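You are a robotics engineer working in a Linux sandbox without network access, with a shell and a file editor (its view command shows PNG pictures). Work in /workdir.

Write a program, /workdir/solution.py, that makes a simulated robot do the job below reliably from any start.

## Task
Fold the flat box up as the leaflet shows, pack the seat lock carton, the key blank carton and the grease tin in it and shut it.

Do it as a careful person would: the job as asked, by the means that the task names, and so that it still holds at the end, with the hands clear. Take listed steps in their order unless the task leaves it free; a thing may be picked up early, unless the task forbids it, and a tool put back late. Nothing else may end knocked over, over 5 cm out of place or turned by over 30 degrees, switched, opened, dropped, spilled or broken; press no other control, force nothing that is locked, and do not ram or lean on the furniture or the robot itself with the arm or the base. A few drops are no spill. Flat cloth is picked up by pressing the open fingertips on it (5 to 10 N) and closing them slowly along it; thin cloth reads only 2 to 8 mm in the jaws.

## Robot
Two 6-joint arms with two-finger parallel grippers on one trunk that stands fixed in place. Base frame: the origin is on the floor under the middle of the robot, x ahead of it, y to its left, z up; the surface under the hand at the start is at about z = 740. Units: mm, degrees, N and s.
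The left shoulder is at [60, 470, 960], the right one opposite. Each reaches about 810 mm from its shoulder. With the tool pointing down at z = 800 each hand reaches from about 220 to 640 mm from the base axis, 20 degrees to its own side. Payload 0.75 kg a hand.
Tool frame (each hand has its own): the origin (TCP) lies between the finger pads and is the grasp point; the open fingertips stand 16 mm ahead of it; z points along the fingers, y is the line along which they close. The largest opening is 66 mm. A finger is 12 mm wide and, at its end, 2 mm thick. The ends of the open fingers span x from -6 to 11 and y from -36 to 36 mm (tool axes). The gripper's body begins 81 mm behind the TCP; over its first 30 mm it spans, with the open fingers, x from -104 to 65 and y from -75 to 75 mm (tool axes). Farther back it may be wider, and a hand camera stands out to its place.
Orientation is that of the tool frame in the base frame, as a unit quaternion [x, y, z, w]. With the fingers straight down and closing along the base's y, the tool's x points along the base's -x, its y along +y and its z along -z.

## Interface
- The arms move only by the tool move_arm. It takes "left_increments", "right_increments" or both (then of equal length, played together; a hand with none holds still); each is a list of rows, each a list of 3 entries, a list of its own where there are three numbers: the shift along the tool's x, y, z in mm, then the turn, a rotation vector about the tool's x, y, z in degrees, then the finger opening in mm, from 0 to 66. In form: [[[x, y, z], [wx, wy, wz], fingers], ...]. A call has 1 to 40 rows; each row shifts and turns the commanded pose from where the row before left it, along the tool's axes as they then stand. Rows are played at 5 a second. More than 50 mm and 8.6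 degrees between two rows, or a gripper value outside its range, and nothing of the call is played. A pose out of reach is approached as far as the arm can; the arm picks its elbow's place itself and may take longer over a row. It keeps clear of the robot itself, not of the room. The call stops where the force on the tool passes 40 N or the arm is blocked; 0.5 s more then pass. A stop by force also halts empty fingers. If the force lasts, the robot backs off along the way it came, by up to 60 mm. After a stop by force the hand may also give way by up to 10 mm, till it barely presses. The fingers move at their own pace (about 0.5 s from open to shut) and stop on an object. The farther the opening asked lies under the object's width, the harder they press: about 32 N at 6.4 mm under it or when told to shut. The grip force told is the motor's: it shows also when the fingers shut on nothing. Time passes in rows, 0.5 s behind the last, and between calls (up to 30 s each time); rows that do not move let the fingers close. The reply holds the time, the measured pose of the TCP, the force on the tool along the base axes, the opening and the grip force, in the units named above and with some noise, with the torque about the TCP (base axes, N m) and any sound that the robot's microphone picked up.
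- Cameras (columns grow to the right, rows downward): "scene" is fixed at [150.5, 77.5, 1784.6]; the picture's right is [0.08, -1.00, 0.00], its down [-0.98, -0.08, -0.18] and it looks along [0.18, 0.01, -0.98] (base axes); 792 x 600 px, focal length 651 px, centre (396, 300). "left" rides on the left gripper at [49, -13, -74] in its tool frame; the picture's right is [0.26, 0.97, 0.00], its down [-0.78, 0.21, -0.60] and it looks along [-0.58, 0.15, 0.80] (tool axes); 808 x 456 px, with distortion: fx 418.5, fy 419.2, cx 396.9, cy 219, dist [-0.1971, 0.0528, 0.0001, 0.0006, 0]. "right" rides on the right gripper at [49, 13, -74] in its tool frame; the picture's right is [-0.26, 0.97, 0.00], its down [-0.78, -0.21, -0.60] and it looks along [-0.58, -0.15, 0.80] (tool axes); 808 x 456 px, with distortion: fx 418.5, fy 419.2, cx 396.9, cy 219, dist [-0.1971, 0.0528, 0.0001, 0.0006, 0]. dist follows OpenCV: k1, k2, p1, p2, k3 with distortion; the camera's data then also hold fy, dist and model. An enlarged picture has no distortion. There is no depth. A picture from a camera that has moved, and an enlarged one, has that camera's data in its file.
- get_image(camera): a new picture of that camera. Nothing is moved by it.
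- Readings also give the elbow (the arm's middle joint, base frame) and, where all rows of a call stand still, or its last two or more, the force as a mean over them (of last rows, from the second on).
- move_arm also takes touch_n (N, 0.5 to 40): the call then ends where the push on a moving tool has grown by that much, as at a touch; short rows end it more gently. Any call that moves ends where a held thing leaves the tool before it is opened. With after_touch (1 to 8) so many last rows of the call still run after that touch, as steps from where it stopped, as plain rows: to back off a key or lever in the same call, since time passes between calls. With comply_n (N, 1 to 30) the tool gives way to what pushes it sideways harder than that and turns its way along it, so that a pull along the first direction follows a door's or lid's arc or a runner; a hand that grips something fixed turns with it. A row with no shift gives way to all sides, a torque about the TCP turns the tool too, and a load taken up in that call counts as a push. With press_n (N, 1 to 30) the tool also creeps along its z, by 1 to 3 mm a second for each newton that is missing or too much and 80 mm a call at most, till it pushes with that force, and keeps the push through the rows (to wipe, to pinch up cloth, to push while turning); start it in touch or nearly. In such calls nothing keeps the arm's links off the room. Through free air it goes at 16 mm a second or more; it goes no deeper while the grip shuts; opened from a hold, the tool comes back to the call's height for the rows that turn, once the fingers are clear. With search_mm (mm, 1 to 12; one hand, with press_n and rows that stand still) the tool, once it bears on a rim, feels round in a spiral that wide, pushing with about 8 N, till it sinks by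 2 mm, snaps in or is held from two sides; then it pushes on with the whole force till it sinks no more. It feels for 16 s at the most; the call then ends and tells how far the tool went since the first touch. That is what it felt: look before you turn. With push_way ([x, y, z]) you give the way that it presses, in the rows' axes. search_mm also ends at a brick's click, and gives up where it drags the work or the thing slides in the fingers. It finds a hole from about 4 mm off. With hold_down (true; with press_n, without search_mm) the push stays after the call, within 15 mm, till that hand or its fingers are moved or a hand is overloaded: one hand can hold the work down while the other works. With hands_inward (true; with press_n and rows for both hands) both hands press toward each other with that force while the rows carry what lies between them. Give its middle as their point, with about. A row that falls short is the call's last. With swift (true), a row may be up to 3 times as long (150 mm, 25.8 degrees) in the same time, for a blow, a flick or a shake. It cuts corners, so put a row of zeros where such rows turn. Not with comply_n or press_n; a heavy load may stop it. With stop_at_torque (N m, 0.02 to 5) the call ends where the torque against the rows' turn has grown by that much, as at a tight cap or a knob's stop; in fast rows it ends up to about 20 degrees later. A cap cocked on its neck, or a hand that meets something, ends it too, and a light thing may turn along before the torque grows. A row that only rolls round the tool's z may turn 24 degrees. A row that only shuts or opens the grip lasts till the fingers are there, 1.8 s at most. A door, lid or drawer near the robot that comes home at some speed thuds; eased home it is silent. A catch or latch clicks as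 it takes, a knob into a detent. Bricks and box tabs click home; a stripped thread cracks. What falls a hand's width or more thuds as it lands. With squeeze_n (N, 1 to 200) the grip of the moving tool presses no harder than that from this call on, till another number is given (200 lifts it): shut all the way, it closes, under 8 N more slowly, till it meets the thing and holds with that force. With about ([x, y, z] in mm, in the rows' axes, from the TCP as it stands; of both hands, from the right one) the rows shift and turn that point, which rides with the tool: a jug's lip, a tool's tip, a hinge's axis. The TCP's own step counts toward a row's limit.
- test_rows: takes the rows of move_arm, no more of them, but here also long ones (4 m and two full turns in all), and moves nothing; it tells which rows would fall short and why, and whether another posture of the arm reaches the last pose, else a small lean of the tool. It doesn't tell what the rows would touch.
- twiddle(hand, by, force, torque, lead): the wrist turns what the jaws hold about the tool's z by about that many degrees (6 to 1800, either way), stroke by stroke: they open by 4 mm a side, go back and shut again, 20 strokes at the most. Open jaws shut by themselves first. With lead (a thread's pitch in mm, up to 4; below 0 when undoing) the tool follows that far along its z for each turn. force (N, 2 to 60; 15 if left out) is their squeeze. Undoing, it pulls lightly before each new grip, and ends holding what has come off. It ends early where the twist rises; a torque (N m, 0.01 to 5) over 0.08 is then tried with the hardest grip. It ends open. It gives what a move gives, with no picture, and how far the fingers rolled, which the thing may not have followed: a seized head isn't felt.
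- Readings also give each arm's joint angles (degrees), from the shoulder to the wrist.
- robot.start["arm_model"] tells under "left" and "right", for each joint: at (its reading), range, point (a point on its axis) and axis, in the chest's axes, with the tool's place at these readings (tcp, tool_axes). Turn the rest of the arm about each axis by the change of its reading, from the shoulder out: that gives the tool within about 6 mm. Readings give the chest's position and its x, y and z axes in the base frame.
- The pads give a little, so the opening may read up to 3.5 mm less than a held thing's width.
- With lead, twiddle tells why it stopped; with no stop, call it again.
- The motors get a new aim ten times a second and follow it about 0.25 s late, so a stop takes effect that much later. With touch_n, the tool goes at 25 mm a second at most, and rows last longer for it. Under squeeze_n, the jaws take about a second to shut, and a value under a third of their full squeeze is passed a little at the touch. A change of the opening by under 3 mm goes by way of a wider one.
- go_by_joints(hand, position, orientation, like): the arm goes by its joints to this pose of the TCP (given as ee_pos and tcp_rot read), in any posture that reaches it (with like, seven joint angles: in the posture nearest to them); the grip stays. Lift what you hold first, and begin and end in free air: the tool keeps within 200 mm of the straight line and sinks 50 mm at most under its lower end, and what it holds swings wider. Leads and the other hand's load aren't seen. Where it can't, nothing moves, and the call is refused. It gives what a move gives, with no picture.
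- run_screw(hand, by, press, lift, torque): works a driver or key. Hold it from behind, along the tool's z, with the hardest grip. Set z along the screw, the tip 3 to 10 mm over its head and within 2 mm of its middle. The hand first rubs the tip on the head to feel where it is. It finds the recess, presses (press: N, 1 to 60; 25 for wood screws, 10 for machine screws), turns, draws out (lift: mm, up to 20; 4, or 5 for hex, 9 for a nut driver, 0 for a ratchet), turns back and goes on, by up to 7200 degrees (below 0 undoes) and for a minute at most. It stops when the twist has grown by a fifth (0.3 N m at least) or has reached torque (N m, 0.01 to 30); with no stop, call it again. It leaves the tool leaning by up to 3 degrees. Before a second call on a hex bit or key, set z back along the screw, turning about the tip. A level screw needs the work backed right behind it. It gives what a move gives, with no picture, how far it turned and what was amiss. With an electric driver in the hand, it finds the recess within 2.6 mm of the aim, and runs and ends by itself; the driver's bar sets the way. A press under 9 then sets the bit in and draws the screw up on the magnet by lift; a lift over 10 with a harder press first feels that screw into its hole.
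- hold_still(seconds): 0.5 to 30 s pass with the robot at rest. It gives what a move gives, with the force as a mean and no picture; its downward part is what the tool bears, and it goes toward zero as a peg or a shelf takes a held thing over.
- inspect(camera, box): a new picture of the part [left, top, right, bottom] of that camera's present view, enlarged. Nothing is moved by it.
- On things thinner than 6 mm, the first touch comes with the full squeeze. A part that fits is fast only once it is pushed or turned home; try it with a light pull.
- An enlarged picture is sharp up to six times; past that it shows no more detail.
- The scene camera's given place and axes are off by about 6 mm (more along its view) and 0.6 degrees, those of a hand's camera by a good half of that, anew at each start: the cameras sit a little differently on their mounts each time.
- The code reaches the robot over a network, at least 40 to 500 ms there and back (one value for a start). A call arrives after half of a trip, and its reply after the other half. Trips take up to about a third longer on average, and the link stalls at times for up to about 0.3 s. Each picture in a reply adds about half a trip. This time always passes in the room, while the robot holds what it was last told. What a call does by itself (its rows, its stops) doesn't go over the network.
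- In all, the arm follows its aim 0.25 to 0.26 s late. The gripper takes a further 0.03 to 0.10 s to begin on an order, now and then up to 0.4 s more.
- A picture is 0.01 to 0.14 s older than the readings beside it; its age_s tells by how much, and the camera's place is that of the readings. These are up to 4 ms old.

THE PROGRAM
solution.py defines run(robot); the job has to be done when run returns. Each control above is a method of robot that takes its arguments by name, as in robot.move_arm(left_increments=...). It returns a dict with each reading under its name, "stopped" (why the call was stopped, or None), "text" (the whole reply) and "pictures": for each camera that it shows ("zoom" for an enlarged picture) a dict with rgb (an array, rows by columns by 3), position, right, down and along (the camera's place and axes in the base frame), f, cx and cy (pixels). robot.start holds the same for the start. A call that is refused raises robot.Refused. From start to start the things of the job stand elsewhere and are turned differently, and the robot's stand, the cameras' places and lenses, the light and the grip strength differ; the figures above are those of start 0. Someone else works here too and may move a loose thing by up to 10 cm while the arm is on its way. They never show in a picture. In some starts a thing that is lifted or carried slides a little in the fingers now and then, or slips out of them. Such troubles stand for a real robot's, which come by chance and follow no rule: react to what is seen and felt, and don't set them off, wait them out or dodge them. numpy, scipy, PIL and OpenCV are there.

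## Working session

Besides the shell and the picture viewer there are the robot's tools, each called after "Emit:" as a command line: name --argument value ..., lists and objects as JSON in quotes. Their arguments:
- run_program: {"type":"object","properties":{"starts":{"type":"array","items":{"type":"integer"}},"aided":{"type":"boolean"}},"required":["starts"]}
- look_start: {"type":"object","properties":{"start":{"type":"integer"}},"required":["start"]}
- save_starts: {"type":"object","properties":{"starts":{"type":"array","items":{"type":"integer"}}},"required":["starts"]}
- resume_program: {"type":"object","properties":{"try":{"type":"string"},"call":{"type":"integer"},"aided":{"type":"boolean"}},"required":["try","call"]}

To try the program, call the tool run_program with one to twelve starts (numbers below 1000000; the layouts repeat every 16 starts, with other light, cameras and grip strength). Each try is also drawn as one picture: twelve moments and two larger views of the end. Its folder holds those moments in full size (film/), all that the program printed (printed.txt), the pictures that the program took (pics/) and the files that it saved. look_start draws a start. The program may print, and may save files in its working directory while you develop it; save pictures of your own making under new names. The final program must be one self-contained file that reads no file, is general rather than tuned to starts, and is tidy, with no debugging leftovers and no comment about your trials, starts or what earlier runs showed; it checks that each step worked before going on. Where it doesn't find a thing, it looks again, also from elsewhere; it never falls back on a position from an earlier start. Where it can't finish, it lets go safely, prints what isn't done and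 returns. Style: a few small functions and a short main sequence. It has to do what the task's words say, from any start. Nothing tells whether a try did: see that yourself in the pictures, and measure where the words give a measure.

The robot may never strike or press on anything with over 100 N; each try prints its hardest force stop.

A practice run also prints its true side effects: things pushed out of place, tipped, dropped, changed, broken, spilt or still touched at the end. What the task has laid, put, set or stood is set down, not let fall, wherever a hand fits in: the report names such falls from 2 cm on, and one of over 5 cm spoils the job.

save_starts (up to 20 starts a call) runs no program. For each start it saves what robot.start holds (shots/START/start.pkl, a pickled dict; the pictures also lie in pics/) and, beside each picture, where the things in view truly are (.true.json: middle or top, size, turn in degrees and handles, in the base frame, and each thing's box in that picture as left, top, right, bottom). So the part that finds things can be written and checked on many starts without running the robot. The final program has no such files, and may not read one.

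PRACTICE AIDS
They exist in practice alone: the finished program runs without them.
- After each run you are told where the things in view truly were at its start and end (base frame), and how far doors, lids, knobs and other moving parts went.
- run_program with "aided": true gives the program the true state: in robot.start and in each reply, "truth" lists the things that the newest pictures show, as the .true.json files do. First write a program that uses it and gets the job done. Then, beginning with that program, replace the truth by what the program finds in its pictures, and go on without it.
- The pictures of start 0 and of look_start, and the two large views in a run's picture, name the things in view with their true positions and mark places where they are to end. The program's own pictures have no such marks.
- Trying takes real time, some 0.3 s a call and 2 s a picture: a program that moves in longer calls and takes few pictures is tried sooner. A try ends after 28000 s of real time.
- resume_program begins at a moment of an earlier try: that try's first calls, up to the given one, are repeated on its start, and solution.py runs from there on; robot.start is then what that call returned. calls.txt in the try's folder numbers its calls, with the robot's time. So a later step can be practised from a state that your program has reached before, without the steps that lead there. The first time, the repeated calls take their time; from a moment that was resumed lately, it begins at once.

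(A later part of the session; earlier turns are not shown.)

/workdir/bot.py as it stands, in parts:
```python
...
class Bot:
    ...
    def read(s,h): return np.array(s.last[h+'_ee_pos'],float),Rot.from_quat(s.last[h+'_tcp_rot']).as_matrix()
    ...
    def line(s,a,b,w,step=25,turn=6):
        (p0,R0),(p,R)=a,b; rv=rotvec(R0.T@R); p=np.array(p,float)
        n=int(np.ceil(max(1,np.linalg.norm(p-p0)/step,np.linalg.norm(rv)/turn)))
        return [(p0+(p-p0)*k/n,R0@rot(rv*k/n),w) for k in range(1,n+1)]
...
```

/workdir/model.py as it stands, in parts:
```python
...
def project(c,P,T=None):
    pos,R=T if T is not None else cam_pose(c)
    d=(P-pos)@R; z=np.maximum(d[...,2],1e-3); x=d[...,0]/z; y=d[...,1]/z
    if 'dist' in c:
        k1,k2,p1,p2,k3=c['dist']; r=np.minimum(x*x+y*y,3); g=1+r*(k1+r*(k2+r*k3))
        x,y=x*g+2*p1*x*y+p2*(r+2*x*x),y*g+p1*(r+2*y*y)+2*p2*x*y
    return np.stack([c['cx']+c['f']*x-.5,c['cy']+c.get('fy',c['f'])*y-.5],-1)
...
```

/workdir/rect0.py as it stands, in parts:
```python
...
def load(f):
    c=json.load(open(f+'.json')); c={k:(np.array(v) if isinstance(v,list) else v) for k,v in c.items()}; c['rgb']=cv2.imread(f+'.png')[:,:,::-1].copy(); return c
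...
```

```bash
cd /workdir; ls; cat bot.py; cat e4.py; cat mk
```

```text
bot.py
cal.py
cal0.py
e1.py
e2.py
e3.py
e4.py
fits0.pkl
geo.py
kin.py
lib0.py
mk
model.py
mont.py
pics
plot.py
rect0.py
runs
shots
solution.py
start0
v1.py
v2.py
v3.py
v4.py
v5.py
v6.py
vis.py
SHORT={'flat box':'box','flat box inner wall':'inner','flat box wall top':'top','flat box front wall':'front','flat box back wall':'back','flat box lid':'lid','flat box lid flap':'flap'}
for a,n in (('left','-'),('right','+')):
    for k,v in (('side','side'),('front ear','fear'),('back ear','bear'),('lid wing','wing')): SHORT[f'flat box {a} {k}']=v+n
UP=np.array([0,0,1.]); TIPX,TIPZ=3.,16.
def band(h,q,way):
    p,R,O,A=fk(h,q,True); r=np.hypot(*(O[3]-O[0])[:2]); up=np.clip(.75+(r-350)*.0038,.5,1.6)
    hi=np.array([.11,.45,.58,.2,.12,.1]); lo=-np.array([.13,up,.3,.2,.33,.17])
    return lo+(hi-lo)*(way+1)/2
class Bot:
    def __init__(s,robot,cal):
        s.r=robot; s.last=robot.start; s.cal=cal; s.log=[]; s.raw={}; s.cmd={}; s.q={}; s.way={}
        s.w={h:robot.start[h+'_width'] for h in SIGN}
        for h in SIGN: s.sync(h)
    def sync(s,h):
        s.raw[h]=s.read(h); s.cmd[h]=s.pose(h); s.q[h]=ik(h,*s.raw[h]); s.way[h]=np.zeros(6)
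    def read(s,h): return np.array(s.last[h+'_ee_pos'],float),Rot.from_quat(s.last[h+'_tcp_rot']).as_matrix()
    def pose(s,h): return to_true(h,*s.read(h),s.cal[h])
    def row(s,h,p,R,w,F=None,at=None):
        q=ik(h,*to_read(h,p,R,s.cal[h]))
        if min((q-LIM[:,0]).min(),(LIM[:,1]-q).min())<4 or np.abs(q-s.q[h]).max()>60: raise ValueError(f'limit {h} {q} {s.q[h]}')
        s.way[h]=np.clip(s.way[h]+(q-s.q[h])/.12,-1,1); s.q[h]=q; qc=q+band(h,q,s.way[h])
        if F is not None: qc=qc+jac(h,q).T@np.r_[F,np.cross(at-p,F)/1000]/KQ
        pr,Rr=fk(h,qc); p0,R0=s.raw[h]; s.raw[h]=pr,Rr; s.cmd[h]=np.array(p,float),R; s.w[h]=w
        return [(R0.T@(pr-p0)).tolist(),rotvec(R0.T@Rr).tolist(),float(np.clip(w,0,66))]
    def play(s,paths,**kw):
        n=max(len(v) for v in paths.values())
        for i in range(0,n,40):
            a={h+'_increments':[s.row(h,*e) for e in (path+path[-1:]*n)[i:min(n,i+40)]] for h,path in paths.items()}
            s.last=s.r.move_arm(**a,**kw)
            if s.last['stopped']:
                print('STOP',s.last['stopped'][:90])
                for h in paths: s.sync(h)
                break
        return s.last
    def line(s,a,b,w,step=25,turn=6):
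        (p0,R0),(p,R)=a,b; rv=rotvec(R0.T@R); p=np.array(p,float)
        n=int(np.ceil(max(1,np.linalg.norm(p-p0)/step,np.linalg.norm(rv)/turn)))
        return [(p0+(p-p0)*k/n,R0@rot(rv*k/n),w) for k in range(1,n+1)]
    def go(s,h,p,R=None,w=None,step=22,turn=5,**kw):
        return s.play({h:s.line(s.cmd[h],(p,s.cmd[h][1] if R is None else R),s.w[h] if w is None else w,step,turn)},**kw)
    def settle(s,h,tol=1.2,n=3):
        for _ in range(n):
            if np.linalg.norm(s.pose(h)[0]-s.cmd[h][0])<tol: break
            e=s.q[h]-ik(h,*s.read(h)); s.way[h]=np.where(np.abs(e)>.1,np.clip(np.sign(e)*np.maximum(1,s.way[h]*np.sign(e)+np.abs(e)/.5),-2,2),s.way[h]*.7)
            q=s.q[h]; pr,Rr=fk(h,q+band(h,q,s.way[h])); p0,R0=s.raw[h]; s.raw[h]=pr,Rr
            s.last=s.r.move_arm(**{h+'_increments':[[(R0.T@(pr-p0)).tolist(),rotvec(R0.T@Rr).tolist(),float(s.w[h])]]})
    def rep(s,h,tag=''):
        p,R=s.pose(h); snd=[l for l in s.last['text'].split('\n') if ':' not in l or 'sound' in l or 'heard' in l]
        print(tag,h[0],'err',p-s.cmd[h][0],'rot',rotvec(R@s.cmd[h][1].T),'F',s.last[h+'_wrist_force'],'w',s.last[h+'_width'],s.last[h+'_grip_force'],*snd)
    def state(s,tag='',box=None,cam=None):
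        r=s.r.get_image(camera=cam) if cam else s.r.inspect(camera='scene',box=box) if box else s.r.get_image(camera='scene'); T={SHORT.get(t['name'],t['name']):t for t in r['truth']}
        b=T.get('box',{}); print('   ',tag,b.get('centre'),b.get('yaw'),b.get('tilt'),' '.join(f"{k}:{t['now']:.0f}" for k,t in sorted(T.items()) if 'now' in t and abs(t['now'])>.6)); return T
def park(b,h): b.go(h,[260,-480*SIGN[h],1000],DOWN,66)
def hand(z,y):
    z=np.array(z,float); z/=np.linalg.norm(z); y=y-z*(y@z); y/=np.linalg.norm(y); return np.stack([np.cross(y,z),y,z],1)
def cs(a): return np.cos(np.radians(a)),np.sin(np.radians(a))
def run(robot):
    b=Bot(robot,CAL); park(b,'right'); h='left'
    Z=[280,150,520,360]; sq,F=11,16
    C=np.array([374,86,740.]); B=Rz(9.15); W=lambda *v:C+B@np.array(v,float)
    u=B@[1,0,0]; H=W(81.5,20,0); sg=1; ph=-3
    def st(phi,w,a=-15,z=2.8,F=0,wc=None):
        c,s=cs(phi); yo=c*u+s*UP; R=hand(s*u-c*UP,sg*yo); tip=H+a*u+z*UP
        return (tip-R@[TIPX,0,TIPZ]+yo*w/2,R,w if wc is None else wc,-F*UP,tip)
    p,R=st(ph,66,z=60)[:2]; b.go(h,p,R,66); b.go(h,st(ph,66,z=10)[0],step=8); b.settle(h)
    b.play({h:[st(ph,66,z=6),st(ph,66,z=3),st(ph,66,F=F/2),st(ph,66,F=F)]}); b.rep(h,'press')
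    for top,n,sq in ((14,3,11),(28,6,9)):
        b.play({h:[st(ph,w,F=F,wc=0) for w in (62,61)]},squeeze_n=sq); b.rep(h,'pinch'); w=b.last[h+'_width']
        b.play({h:[st(a,w-a*a/200,F=F,wc=0) for a in np.linspace(ph,top,n+1)[1:]]}); b.rep(h,'roll'); T=b.state('',cam=h)
        b.play({h:[st(top,66,F=F)]*2+[st(a,66,F=F) for a in np.linspace(top,ph,n+1)[1:]]}); b.rep(h,'back'); T=b.state('',cam=h)
    b.play({h:[st(ph,w,F=F,wc=0) for w in (62,58)]},squeeze_n=9); b.rep(h,'pinch'); w=b.last[h+'_width']
    b.play({h:[st(a,w-a*a/100,F=F,wc=0) for a in np.linspace(ph,27,7)[1:]]}); b.rep(h,'roll'); T=b.state('',cam=h)
    b.play({h:[st(a,w,a=x,F=8,wc=0) for a,w,x in ((25,35,-13),(21,22,-9),(17,10,-5),(13,3,-2),(10,3,-2))]},squeeze_n=40); b.rep(h,'close'); T=b.state('',cam=h)
    ph=10
    for top in (25,40,50):
        b.play({h:[st(a,3,a=-2,z=5,F=3,wc=0) for a in np.linspace(ph,top,4)[1:]]}); ph=top; b.rep(h,f'{top}'); T=b.state('',cam=h)
    b.play({h:[st(a,3,a=-2,z=6,wc=0) for a in np.linspace(ph,0,10)[1:]]}); T=b.state('',cam=h)
    p,R=b.cmd[h]; b.go(h,p+[0,0,5],R,50); b.go(h,p+[0,0,80],R,66); b.state('free',cam=h); robot.hold_still(seconds=20); b.state('later',cam=h)
#!/bin/bash
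cd /workdir; cat kin.py model.py cal.py cal0.py bot.py "$@" > solution.py
```

```bash
cd /workdir; cat kin.py model.py cal.py cal0.py
```

```text
import numpy as np, cv2, time, pickle
from scipy.spatial.transform import Rotation as Rot
np.set_printoptions(precision=1,suppress=True,linewidth=200)
def rot(v): return Rot.from_rotvec(np.radians(v)).as_matrix()
def rotvec(R): return np.degrees(Rot.from_matrix(R).as_rotvec())
def Rx(a): c,s=np.cos(np.radians(a)),np.sin(np.radians(a)); return np.array([[1,0,0],[0,c,-s],[0,s,c]])
def Ry(a): c,s=np.cos(np.radians(a)),np.sin(np.radians(a)); return np.array([[c,0,s],[0,1,0],[-s,0,c]])
def Rz(a): c,s=np.cos(np.radians(a)),np.sin(np.radians(a)); return np.array([[c,-s,0],[s,c,0],[0,0,1]])
DOWN=np.diag([-1.,1,-1])
SIGN={'left':-1,'right':1}
LIM=np.array([[-175,175],[-104,70],[2,178],[-175,175],[-105,126],[-175,175]],float)
TOOL=np.array([[0,0,1.],[0,1,0],[-1,0,0]])
def fk(h,q,full=False):
    s=SIGN[h]; S=np.array([60,-470*s,960.])
    R1=Rz(s*q[0]); R2=R1@Ry(q[1]); E=S+R2@[60,0,300]; R3=R2@Ry(q[2]-90); W=E+R3@[300,0,0]
    R4=R3@Rx(s*q[3]); R5=R4@Ry(q[4]); R6=R5@Rx(s*q[5]); p=W+R6@[200,0,0]
    if full: return p,R6@TOOL,[S,S,E,W,W,W],[s*R1[:,2],R2[:,1],R3[:,1],s*R4[:,0],R5[:,1],s*R6[:,0]]
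    return p,R6@TOOL
def ik(h,p,R,flip=False):
    s=SIGN[h]; d=np.array(p)-200*R[:,2]-[60,-470*s,960.]
    az=np.degrees(np.arctan2(d[1],d[0])); r=np.hypot(d[0],d[1]); L=np.linalg.norm(d); a=np.hypot(60,300)
    if L>a+300-1: return None
    el=np.degrees(np.arctan2(d[2],r)); al=np.degrees(np.arccos((a*a+L*L-300**2)/(2*a*L))); be=np.degrees(np.arccos((300**2+L*L-a*a)/(2*300*L)))
    q2=90-el-al-11.31; pitch=be-el; q3=pitch+90-q2
    M=(Rz(az)@Ry(pitch)).T@R@TOOL.T
    q5=np.degrees(np.arccos(np.clip(M[0,0],-1,1))); q4=np.degrees(np.arctan2(M[1,0],-M[2,0])); q6=np.degrees(np.arctan2(M[0,1],M[0,2]))
    if flip: q5=-q5;q4=(q4+360)%360-180;q6=(q6+360)%360-180
    return np.array([s*az,q2,q3,s*q4,q5,s*q6])
def margin(h,p,R):
    q=ik(h,p,R)
    return -99 if q is None else min((q-LIM[:,0]).min(),(LIM[:,1]-q).min())
# ---- blank model: name -> (parent, point on hinge, hinge axis, outline in the flat blank's frame)
def _sym(pts): return pts+[(-x,y) for x,y in pts[::-1]]
PANELS={
 'base':(None,None,None,_sym([(81.5,-69.1),(81.5,69.2)])),
 'front':('base',(0,-69.1),(-1,0),_sym([(83.2,-116),(83.2,-69.1)])),
 'top':('front',(0,-116),(-1,0),_sym([(79,-122.9),(79,-116)])),
 'inner':('top',(0,-122.9),(-1,0),_sym([(26,-167),(28,-170.3),(60,-170.3),(62,-167),(76,-167),(79,-122.9)])),
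 'back':('base',(0,69.2),(1,0),_sym([(81.5,69.2),(81.5,116.2)])),
 'lid':('back',(0,116.2),(1,0),_sym([(77.8,116.2),(77.8,244)])),
 'flap':('lid',(0,244),(1,0),_sym([(72,244),(60.6,282.6)])),
}
for s,n in ((1,'+'),(-1,'-')):
    m=lambda pts:[(s*x,y) for x,y in pts][::s]
    PANELS['side'+n]=('base',(s*81.5,0),(0,-s),m([(81.5,-66.3),(128.5,-66.3),(128.5,66.3),(81.5,66.3)]))
    PANELS['fear'+n]=('side'+n,(0,-65.7),(-1,0),m([(84.6,-125),(117,-125),(126.8,-105.5),(126.8,-65.7),(84.6,-65.7)]))
    PANELS['bear'+n]=('side'+n,(0,65.7),(1,0),m([(84.6,65.7),(126.8,65.7),(126.8,100.6),(117,120.2),(84.6,120.2)]))
    PANELS['wing'+n]=('lid',(s*76.9,0),(0,-s),m([(76.9,122.8),(84,123.7),(92.4,128.8),(101,137.6),(108.5,149.5),(116,165),(116,222.3),(76.9,237)]))
HALF=_h=[(26,-167),(28,-170.3),(60,-170.3),(62,-167),(76,-167),(79,-122.9),(79,-116),(83.2,-116),(84.6,-116),(84.6,-125),(117,-125),(126.8,-105.5),(126.8,-66.3),(128.5,-66.3),(128.5,66.3),(126.8,66.3),(126.8,100.6),(117,120.2),(84.6,120.2),(84,123.7),(92.4,128.8),(101,137.6),(108.5,149.5),(116,165),(116,222.3),(77.8,236.7),(77.8,244),(72,244),(60.6,282.6)]
OUTLINE=np.array(_sym(HALF),float)
def project(c,P,T=None):
    pos,R=T if T is not None else cam_pose(c)
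    d=(P-pos)@R; z=np.maximum(d[...,2],1e-3); x=d[...,0]/z; y=d[...,1]/z
    if 'dist' in c:
        k1,k2,p1,p2,k3=c['dist']; r=np.minimum(x*x+y*y,3); g=1+r*(k1+r*(k2+r*k3))
        x,y=x*g+2*p1*x*y+p2*(r+2*x*x),y*g+p1*(r+2*y*y)+2*p2*x*y
    return np.stack([c['cx']+c['f']*x-.5,c['cy']+c.get('fy',c['f'])*y-.5],-1)
def cam_pose(c):
    u,_,v=np.linalg.svd(np.stack([c['right'],c['down'],c['along']],1)); return np.array(c['position'],float),u@v
def true_fk(h,q,x):
    p,R=fk(h,np.asarray(q)+x[:6]); B=rot(x[9:12]); S=np.array([60,-470*SIGN[h],830.])
    return S+B@(p-S)+x[6:9],B@R
def to_true(h,p,R,x):
    return true_fk(h,ik(h,p,R),x)
def to_read(h,p,R,x):
    B=rot(x[9:12]); S=np.array([60,-470*SIGN[h],830.])
    q=ik(h,S+B.T@(np.asarray(p)-S-x[6:9]),B.T@R)
    if q is None: raise ValueError(f'out of reach {h} {p}')
    return fk(h,q-x[:6])
def jac(h,q):
    p,R,O,A=fk(h,q,True); return np.array([np.r_[np.cross(a,p-o)/1000,a] for o,a in zip(O,A)]).T
KQ=np.radians([80,250,200,50,100,12.])
def loaded(h,p,R,F,at):
    """command that makes the arm at (p,R) exert force F at world offset `at` from the TCP"""
    q=ik(h,p,R); return fk(h,q+jac(h,q).T@np.r_[F,np.cross(at,F)/1000]/KQ)
CAL={h:np.array(v) for h,v in {'right': [0.167, 0.039, -0.091, -0.914, -1.443, -1.463, -6.911, 1.645, -1.591, -0.029, -0.206, 0.01, -3.728, 0.27, -0.301, -0.246, 0.047, -0.042], 'left': [-0.513, 0.233, -0.083, 2.033, 0.313, -3.727, 1.219, 2.069, -0.03, -0.149, -0.29, 0.03, -5.538, 1.669, 0.742, 0.131, -0.157, 0.033]}.items()}
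```

View /workdir/start0/pics/000_scene.png

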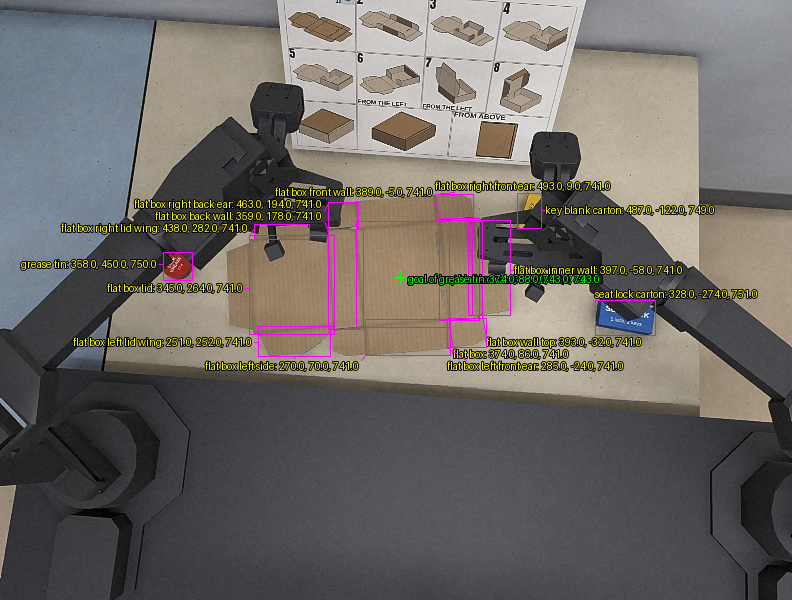

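```bash
cd /workdir; python3 -c "
import json,glob
T=json.load(open('shots/0/pics/'+[f for f in __import__('os').listdir('shots/0/pics') if 'scene' in f and 'true' in f][0]))
for t in (T if isinstance(T,list) else T.get('things',T)): print(t)
"; ls shots/0/pics; ls runs; tail -30 runs/014_start0/printed.txt
```

```text
{'name': 'flat box', 'centre': [374.0, 86.0, 741.0], 'size': [163.0, 138.0, 3.0], 'yaw': 9.0, 'tilt': 0, 'foot_top_z': [740.0, 743.0], 'box': [356, 221, 449, 327]}
{'name': 'seat lock carton', 'centre': [328.0, -274.0, 751.0], 'size': [85.0, 42.0, 22.0], 'yaw': -96.0, 'tilt': 0, 'foot_top_z': [740.0, 762.0], 'box': [595, 300, 655, 335]}
{'name': 'flat box inside', 'top': [374.0, 88.0, 743.0], 'size': [136.0, 101.0], 'yaw': 9.0}
{'name': 'key blank carton', 'centre': [487.0, -122.0, 749.0], 'size': [62.0, 34.0, 18.0], 'yaw': 166.0, 'tilt': 0, 'foot_top_z': [740.0, 758.0], 'box': [517, 193, 541, 228]}
{'name': 'grease tin', 'centre': [358.0, 450.0, 750.0], 'size': [44.0, 44.0, 20.0], 'yaw': -23.0, 'tilt': 0, 'foot_top_z': [740.0, 760.0], 'box': [163, 252, 192, 280]}
{'name': 'flat box inner wall', 'centre': [397.0, -58.0, 741.0], 'handles': [[400.0, -73.0, 741.0]], 'moves': 'turns', 'axis': [-0.99, -0.16, 0.0], 'pivot': [394.0, -35.0, 741.0], 'now': 0.0, 'shut_open': [90.0, 0.0], 'box': [472, 220, 510, 315]}
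{'name': 'flat box wall top', 'centre': [393.0, -32.0, 741.0], 'moves': 'turns', 'axis': [-0.99, -0.16, 0.0], 'pivot': [392.0, -28.0, 741.0], 'now': -0.0, 'shut_open': [90.0, 0.0], 'box': [468, 221, 482, 315]}
{'name': 'flat box left front ear', 'centre': [285.0, -24.0, 741.0], 'handles': [[298.0, -45.0, 741.0]], 'moves': 'turns', 'axis': [-0.99, -0.16, 0.0], 'pivot': [280.0, 5.0, 741.0], 'now': -0.0, 'shut_open': [90.0, 0.0], 'box': [447, 318, 486, 347]}
{'name': 'flat box front wall', 'centre': [389.0, -5.0, 741.0], 'moves': 'turns', 'axis': [-0.99, -0.16, 0.0], 'pivot': [385.0, 18.0, 741.0], 'now': -0.0, 'shut_open': [90.0, 0.0], 'box': [439, 218, 479, 320]}
{'name': 'flat box lid', 'centre': [345.0, 264.0, 741.0], 'moves': 'turns', 'axis': [0.99, 0.16, 0.0], 'pivot': [355.0, 201.0, 741.0], 'now': 0.0, 'shut_open': [90.0, 0.0], 'box': [249, 235, 334, 334]}
{'name': 'flat box back wall', 'centre': [359.0, 178.0, 741.0], 'moves': 'turns', 'axis': [0.99, 0.16, 0.0], 'pivot': [363.0, 155.0, 741.0], 'now': -0.0, 'shut_open': [90.0, 0.0], 'box': [328, 229, 363, 329]}
{'name': 'flat box left side', 'centre': [270.0, 70.0, 741.0], 'moves': 'turns', 'axis': [-0.16, 0.99, 0.0], 'pivot': [293.0, 73.0, 741.0], 'now': -0.0, 'shut_open': [90.0, 0.0], 'box': [365, 319, 450, 355]}
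{'name': 'flat box right front ear', 'centre': [493.0, 9.0, 741.0], 'handles': [[492.0, -14.0, 741.0]], 'moves': 'turns', 'axis': [-0.99, -0.16, 0.0], 'pivot': [489.0, 38.0, 741.0], 'now': -0.0, 'shut_open': [90.0, 0.0], 'box': [435, 194, 473, 220]}
{'name': 'flat box right lid wing', 'centre': [438.0, 282.0, 741.0], 'handles': [[449.0, 295.0, 741.0]], 'moves': 'turns', 'axis': [0.16, -0.99, 0.0], 'pivot': [421.0, 277.0, 741.0], 'now': 0.0, 'shut_open': [90.0, 0.0], 'box': [254, 224, 309, 239]}
{'name': 'flat box left lid wing', 'centre': [251.0, 252.0, 741.0], 'handles': [[236.0, 261.0, 741.0]], 'moves': 'turns', 'axis': [-0.16, 0.99, 0.0], 'pivot': [269.0, 252.0, 741.0], 'now': 0.0, 'shut_open': [90.0, 0.0], 'box': [258, 326, 330, 356]}
{'name': 'flat box right back ear', 'centre': [463.0, 194.0, 741.0], 'handles': [[455.0, 213.0, 741.0]], 'moves': 'turns', 'axis': [0.99, 0.16, 0.0], 'pivot': [468.0, 168.0, 741.0], 'now': 0.0, 'shut_open': [90.0, 0.0], 'box': [328, 202, 358, 229]}
000_left.json
000_left.png
000_left.true.json
000_right.json
000_right.png
000_right.true.json
000_scene.json
000_scene.png
000_scene.true.json
002_start8
003_start0
004_start0
005_start0
006_start0
007_start0
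008_start0
008_start5
009_start0
010_start0
011_start0
012_start0
013_start0
014_start0
press l err [ 0.3 -0.4  1.1] rot [ 0.  -0.2  0.4] F [4.9, -5.2, 26.0] w 65.1 0.0
pinch l err [2.9 1.1 0.8] rot [-0.2 -0.6  0.2] F [14.0, -10.8, 9.5] w 57.7 7.8
roll l err [2.4 3.3 0.8] rot [-0.3  0.3  0.8] F [9.5, -8.6, 9.8] w 56.2 8.0
     [373.0, 88.0, 741.0] 10.0 0 side+:20
back l err [0.9 2.4 1.2] rot [ 0.6 -0.2 -0.2] F [-12.9, 10.0, 23.5] w 65.1 0.1
     [370.0, 88.0, 741.0] 10.0 0 side+:3
pinch l err [2.7 2.7 0.9] rot [ 0.  -0.2  0.2] F [8.0, -5.7, 10.1] w 51.1 8.9
roll l err [4.6 6.1 1.4] rot [-0.4  0.2  1.1] F [7.2, -5.3, 8.1] w 47.0 3.6
     [365.0, 88.0, 741.0] 11.0 0 side+:34
back l err [1.6 4.3 1.2] rot [ 0.8 -0.1  0.3] F [-13.8, 13.3, 26.1] w 64.8 0.0
     [361.0, 88.0, 741.0] 11.0 0 side+:13
pinch l err [0.8 3.8 0.8] rot [0.2 0.3 0.2] F [8.9, -6.3, 12.6] w 44.0 5.4
roll l err [6.6 6.3 2.9] rot [-0.6  0.3  0.8] F [10.2, -7.4, 11.1] w 43.7 8.0
     [363.0, 88.0, 741.0] 12.0 0 side+:41
close l err [14.5  7.2 10.4] rot [-0.4 -1.1  1.9] F [-0.3, 4.8, 20.2] w 30.0 32.3
     [362.0, 88.0, 741.0] 12.0 0 side+:31
25 l err [11.3  2.8 18.9] rot [-1.  -1.2  1.2] F [2.4, -2.0, 16.5] w 22.9 32.4
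     [362.0, 86.0, 741.0] 11.0 0 side+:52
40 l err [ 8.9 -3.4 23.7] rot [-0.7 -1.6  0.3] F [-6.0, 6.3, 30.8] w 22.9 32.1
     [366.0, 83.0, 741.0] 9.0 0 side+:67
50 l err [ 7.  -7.  25.7] rot [-0.5 -2.  -0.5] F [-8.4, 6.3, 32.4] w 22.9 32.2
     [368.0, 81.0, 741.0] 9.0 0 side+:77
     [364.0, 82.0, 741.0] 10.0 0 side+:47
    free [364.0, 82.0, 741.0] 10.0 0 side+:37
    later [364.0, 82.0, 741.0] 10.0 0 side+:37
```

```bash
cd /workdir; cat vis.py; cat v4.py; cat plot.py; cat mont.py; ls pics
```

```text
from scipy.optimize import least_squares
from scipy import ndimage
def prepare(c):
    if 'tan' not in c:
        g=cv2.GaussianBlur(c['rgb'].astype(np.float32),(0,0),.8)
        c['tan']=np.log((g[...,0]+4)/(g[...,2]+4))
        v=g[...,0]; c['dark']=cv2.dilate((v<.42*np.percentile(v,75)).astype(np.uint8),np.ones((3,3))).astype(np.float32)
    return c
def sample(im,uv,out=0):
    uv=uv.astype(np.float32); return cv2.remap(im,uv[...,0],uv[...,1],cv2.INTER_LINEAR,borderMode=cv2.BORDER_CONSTANT,borderValue=out)
def edge_samples(poly,step=5,trim=1.5):
    P=[];N=[]
    for a,b in zip(poly,np.roll(poly,-1,0)):
        L=np.linalg.norm(b-a)
        if L<5: continue
        t=(b-a)/L
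        for s in np.linspace(trim+.5,L-trim-.5,max(1,int(L/step))+1): P.append(a+t*s); N.append([t[1],-t[0]])
    return np.array(P),np.array(N)
EP,EN=edge_samples(OUTLINE)
for s in (1,-1):
    p,n=edge_samples(np.array([(s*44.8+a,b) for a,b in ((-18.4,-64.5),(-18.4,-59.7),(18.4,-59.7),(18.4,-64.5))]))
    #EP=np.vstack([EP,p]);EN=np.vstack([EN,n])
EP=np.c_[EP,0*EP[:,0]];EN=np.c_[EN,0*EN[:,0]]
def find_edges(c,T,P,N,reach):
    prepare(c); uv=project(c,P,T); tg=project(c,P+np.cross([0,0,1],N),T)-uv
    n=np.stack([tg[:,1],-tg[:,0]],1); n/=np.linalg.norm(n,axis=1)[:,None]+1e-9
    n*=np.sign(((project(c,P+N,T)-uv)*n).sum(1))[:,None]
    s=np.arange(-reach-6,reach+7.); G=uv[:,None]+n[:,None]*s[None,:,None]
    t=sample(c['tan'],G); d=sample(c['dark'],G,1)
    k=np.array([-1,-1,-1,-1,0,1,1,1,1.])/4
    g=-ndimage.correlate1d(t,k,axis=1); bad=ndimage.maximum_filter1d(d,9,axis=1)>.2
    g=g[:,5:-5]; bad=bad[:,5:-5]; s=s[5:-5]
    pk=(g[:,1:-1]>=g[:,:-2])&(g[:,1:-1]>g[:,2:])&~bad[:,1:-1]
    sc=np.where(pk,g[:,1:-1]*(1-.4*np.abs(s[1:-1])/reach),0); i=sc.argmax(1)+1; r=np.arange(len(P))
    a,b,e=g[r,i-1],g[r,i],g[r,i+1]; off=s[i]+np.clip(.5*(a-e)/(a-2*b+e-1e-9),-1,1)
    ok=(sc.max(1)>.07)&(((P-T[0])@T[1][:,2])>20)
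    return uv+n*off[:,None],n,ok
def flat_points(pose,cam):
    R=Rz(pose[2]); P=EP@R.T+[pose[0],pose[1],742.8]; N=EN@R.T
    P[:,2]-=2.8*(((cam-P)*N).sum(1)>0); return P,N
def fit_camera(c,pose,T,reaches=(50,35,20,10,5,4),prior=(8,3)):
    T0=T; x=np.zeros(6); mk=lambda x:(T0[0]+x[:3],rot(x[3:])@T0[1])
    for reach in reaches:
        P,N=flat_points(pose,mk(x)[0]); q,n,ok=find_edges(c,mk(x),P,N,reach)
        f=lambda x:np.r_[((project(c,P[ok],mk(x))-q[ok])*n[ok]).sum(1),x[:3]/prior[0]*reach/8,x[3:]/prior[1]*reach/8]
        r=least_squares(f,x,loss='cauchy',f_scale=reach/6); x=r.x
    return mk(x),(P[ok],q[ok],n[ok]),r.fun[:-6]
for f in ('kin','model','vis','cal'): exec(open(f+'.py').read())
import sys
np.set_printoptions(precision=2,suppress=True,linewidth=200)
F=pickle.load(open(sys.argv[1],'rb')); X={}
sig=np.array([2]*6+[5]*3+[.5]*3+[3.3]*3+[.35]*3)
for h in ('right','left'):
    G=[e for e in F if e[0]==h and np.median(np.abs(e[8]))<.3 and len(e[8])>70 and np.linalg.norm(e[5][0]-e[4][0])<25]
    def f(x):
        r=[]
        for e in G:
            _,q,p,R,T0,T,m,c,res=e; pt,Rt=to_true(h,p,R,x)
            T=pt+Rt@(R.T@(T0[0]-p)+x[12:15]),Rt@rot(x[15:18])@R.T@T0[1]
            P,q,n=m; r.append(((project(c,P[::3],T)-q[::3])*n[::3]).sum(1))
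        return np.concatenate(r+[x/sig*1.5])
    r=least_squares(f,np.zeros(18),loss='soft_l1',max_nfev=25); print(h,np.median(np.abs(r.fun)),r.x); X[h]=r.x.round(3).tolist()
open('cal0.py','w').write('CAL={h:np.array(v) for h,v in %r.items()}\n'%X)
import numpy as np,cv2
def panel(series,xr,yr,title='',size=(260,230)):
    im=np.full((size[1],size[0],3),255,np.uint8); f=lambda x,y:(int((x-xr[0])/(xr[1]-xr[0])*(size[0]-1)),int((yr[1]-y)/(yr[1]-yr[0])*(size[1]-1)))
    for y in np.arange(np.ceil(yr[0]*2)/2,yr[1],.5): cv2.line(im,f(xr[0],y),f(xr[1],y),(120,)*3 if abs(y)<1e-6 else (220,)*3)
    cols=[(255,0,0),(0,150,0),(0,0,255),(200,0,200),(0,160,200),(100,100,0)]
    for k,(x,y) in enumerate(series): cv2.polylines(im,[np.array([f(a,b) for a,b in zip(x,y)],np.int32)],False,cols[k%6])
    cv2.putText(im,title,(3,12),0,.4,(0,0,0)); cv2.rectangle(im,(0,0),(size[0]-1,size[1]-1),(0,0,0)); return im
import sys
from PIL import Image
def mont(files,out,cols=2,scale=1.0):
    ims=[Image.open(f).convert('RGB') for f in files]
    w=int(max(i.width for i in ims)*scale);h=int(max(i.height for i in ims)*scale)
    W=Image.new('RGB',(w*cols,h*((len(ims)+cols-1)//cols)))
    for k,i in enumerate(ims): W.paste(i.resize((int(i.width*scale),int(i.height*scale)),Image.LANCZOS),((k%cols)*w,(k//cols)*h))
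    W.save(out)
if __name__=='__main__': mont(sys.argv[3:],'/workdir/pics/m.png',int(sys.argv[1]),float(sys.argv[2]))
all0.png
all1.png
leaf.png
m.png
rect_raw.png
```

```bash
cd /workdir; cat > lay.py <<'E'
for f in ('kin','model'): exec(open(f+'.py').read())
import json,glob
L={}
for s in range(16):
    D={}
    for f in sorted(glob.glob(f'shots/{s}/pics/*.true.json')):
        T=json.load(open(f))
        for t in T: D[t['name']]=t
    L[s]={k:(D[n]['centre'][0],D[n]['centre'][1],D[n]['yaw']) for k,n in (('box','flat box'),('blue','seat lock carton'),('yel','key blank carton'),('tin','grease tin')) if n in D}
    print(s,L[s],[k for k in D if not k.startswith('flat') and k not in ('seat lock carton','key blank carton','grease tin')])
pickle.dump(L,open('lay.pkl','wb'))
# rectified top views
ims=[]
for s in range(16):
    st=pickle.load(open(f'shots/{s}/start.pkl','rb')); c=st['pictures']['scene']
    xs=np.arange(780,100,-2.6); ys=np.arange(620,-620,-2.6); X,Y=np.meshgrid(xs,ys,indexing='ij')
    uv=project(c,np.stack([X,Y,X*0+741],-1)).astype(np.float32)
    im=cv2.remap(np.ascontiguousarray(c['rgb']),uv[...,0],uv[...,1],cv2.INTER_LINEAR)
    px=lambda x,y:(int((620-y)/2.6),int((780-x)/2.6))
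    for x in (200,400,600): cv2.line(im,px(x,620),px(x,-620),(0,255,0),1)
    cv2.line(im,px(780,0),px(100,0),(0,255,0),1)
    for k,v in L[s].items(): cv2.circle(im,px(*v[:2]),4,(255,0,255),-1)
    cv2.putText(im,str(s),(5,20),0,.7,(255,0,0),2); ims.append(im)
W=np.vstack([np.hstack(ims[i:i+4]) for i in range(0,16,4)]); cv2.imwrite('pics/lay.png',W[...,::-1])
E
python3 lay.py
```

```text
Traceback (most recent call last):
  File "/workdir/lay.py", line 8, in <module>
    for t in T: D[t['name']]=t
                  ~^^^^^^^^
TypeError: string indices must be integers, not 'str'
```

View /workdir/pics/lay.png

```text
The path /workdir/pics/lay.png does not exist. Please provide a valid path.
```

```bash
cd /workdir; head -c 600 shots/0/pics/000_scene.true.json; echo; sed -i "s/    for t in T: D\[t\['name'\]\]=t/    for t in (T if isinstance(T,list) else T['things']): D[t['name']]=t/" lay.py; python3 lay.py
```

```text
{"time_s": 0.0, "things": [{"name": "flat box", "centre": [374.0, 86.0, 741.0], "size": [163.0, 138.0, 3.0], "yaw": 9.0, "tilt": 0, "foot_top_z": [740.0, 743.0], "box": [356, 221, 449, 327]}, {"name": "seat lock carton", "centre": [328.0, -274.0, 751.0], "size": [85.0, 42.0, 22.0], "yaw": -96.0, "tilt": 0, "foot_top_z": [740.0, 762.0], "box": [595, 300, 655, 335]}, {"name": "flat box inside", "top": [374.0, 88.0, 743.0], "size": [136.0, 101.0], "yaw": 9.0}, {"name": "key blank carton", "centre": [487.0, -122.0, 749.0], "size": [62.0, 34.0, 18.0], "yaw": 166.0, "tilt": 0, "foot_top_z": [740.0, 
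0 {'box': (374.0, 86.0, 9.0), 'blue': (328.0, -274.0, -96.0), 'yel': (487.0, -122.0, 166.0), 'tin': (358.0, 450.0, -23.0)} []
1 {'box': (426.0, -125.0, 18.0), 'blue': (430.0, -390.0, 62.0), 'yel': (536.0, -360.0, 70.0), 'tin': (473.0, 241.0, -93.0)} []
2 {'box': (489.0, -12.0, -8.0), 'blue': (318.0, -81.0, -90.0), 'yel': (385.0, -316.0, -42.0), 'tin': (425.0, 429.0, -164.0)} []
3 {'box': (321.0, -175.0, 22.0), 'blue': (345.0, -441.0, -65.0), 'yel': (498.0, -306.0, -10.0), 'tin': (380.0, 153.0, -76.0)} []
4 {'box': (469.0, 28.0, 172.0), 'blue': (511.0, -390.0, 124.0), 'yel': (296.0, -505.0, -92.0), 'tin': (436.0, 266.0, 140.0)} []
5 {'box': (475.0, 20.0, -14.0), 'blue': (442.0, -217.0, -175.0), 'yel': (463.0, -324.0, -7.0), 'tin': (669.0, 398.0, 157.0)} []
6 {'box': (356.0, 26.0, -11.0), 'blue': (364.0, -203.0, 169.0), 'yel': (348.0, -367.0, -113.0), 'tin': (467.0, 358.0, 173.0)} []
7 {'box': (390.0, -153.0, -3.0), 'blue': (603.0, -414.0, -55.0), 'yel': (385.0, -519.0, 137.0), 'tin': (312.0, 196.0, -135.0)} []
8 {'box': (412.0, -2.0, 19.0), 'blue': (446.0, -297.0, -120.0), 'yel': (338.0, -325.0, 176.0), 'tin': (439.0, 394.0, -37.0)} []
9 {'box': (440.0, -122.0, 13.0), 'blue': (590.0, -270.0, -80.0), 'yel': (385.0, -378.0, -115.0), 'tin': (398.0, 342.0, -51.0)} []
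10 {'box': (403.0, 30.0, -173.0), 'blue': (513.0, -290.0, 165.0), 'yel': (325.0, -299.0, -147.0), 'tin': (362.0, 345.0, -97.0)} []
11 {'box': (363.0, -42.0, -4.0), 'blue': (333.0, -263.0, 119.0), 'yel': (495.0, -399.0, 104.0), 'tin': (576.0, 225.0, -76.0)} []
12 {'box': (467.0, -64.0, 9.0), 'blue': (446.0, -380.0, -7.0), 'yel': (333.0, -281.0, 53.0), 'tin': (630.0, 241.0, 174.0)} []
13 {'box': (487.0, -47.0, 11.0), 'blue': (595.0, -293.0, -62.0), 'yel': (479.0, -297.0, -114.0), 'tin': (583.0, 252.0, 55.0)} []
14 {'box': (391.0, 48.0, 150.0), 'blue': (327.0, -332.0, -78.0), 'yel': (519.0, -115.0, -72.0), 'tin': (518.0, 287.0, -100.0)} []
15 {'box': (404.0, 43.0, 9.0), 'blue': (365.0, -289.0, -85.0), 'yel': (642.0, -293.0, 166.0), 'tin': (339.0, 400.0, 98.0)} []
```

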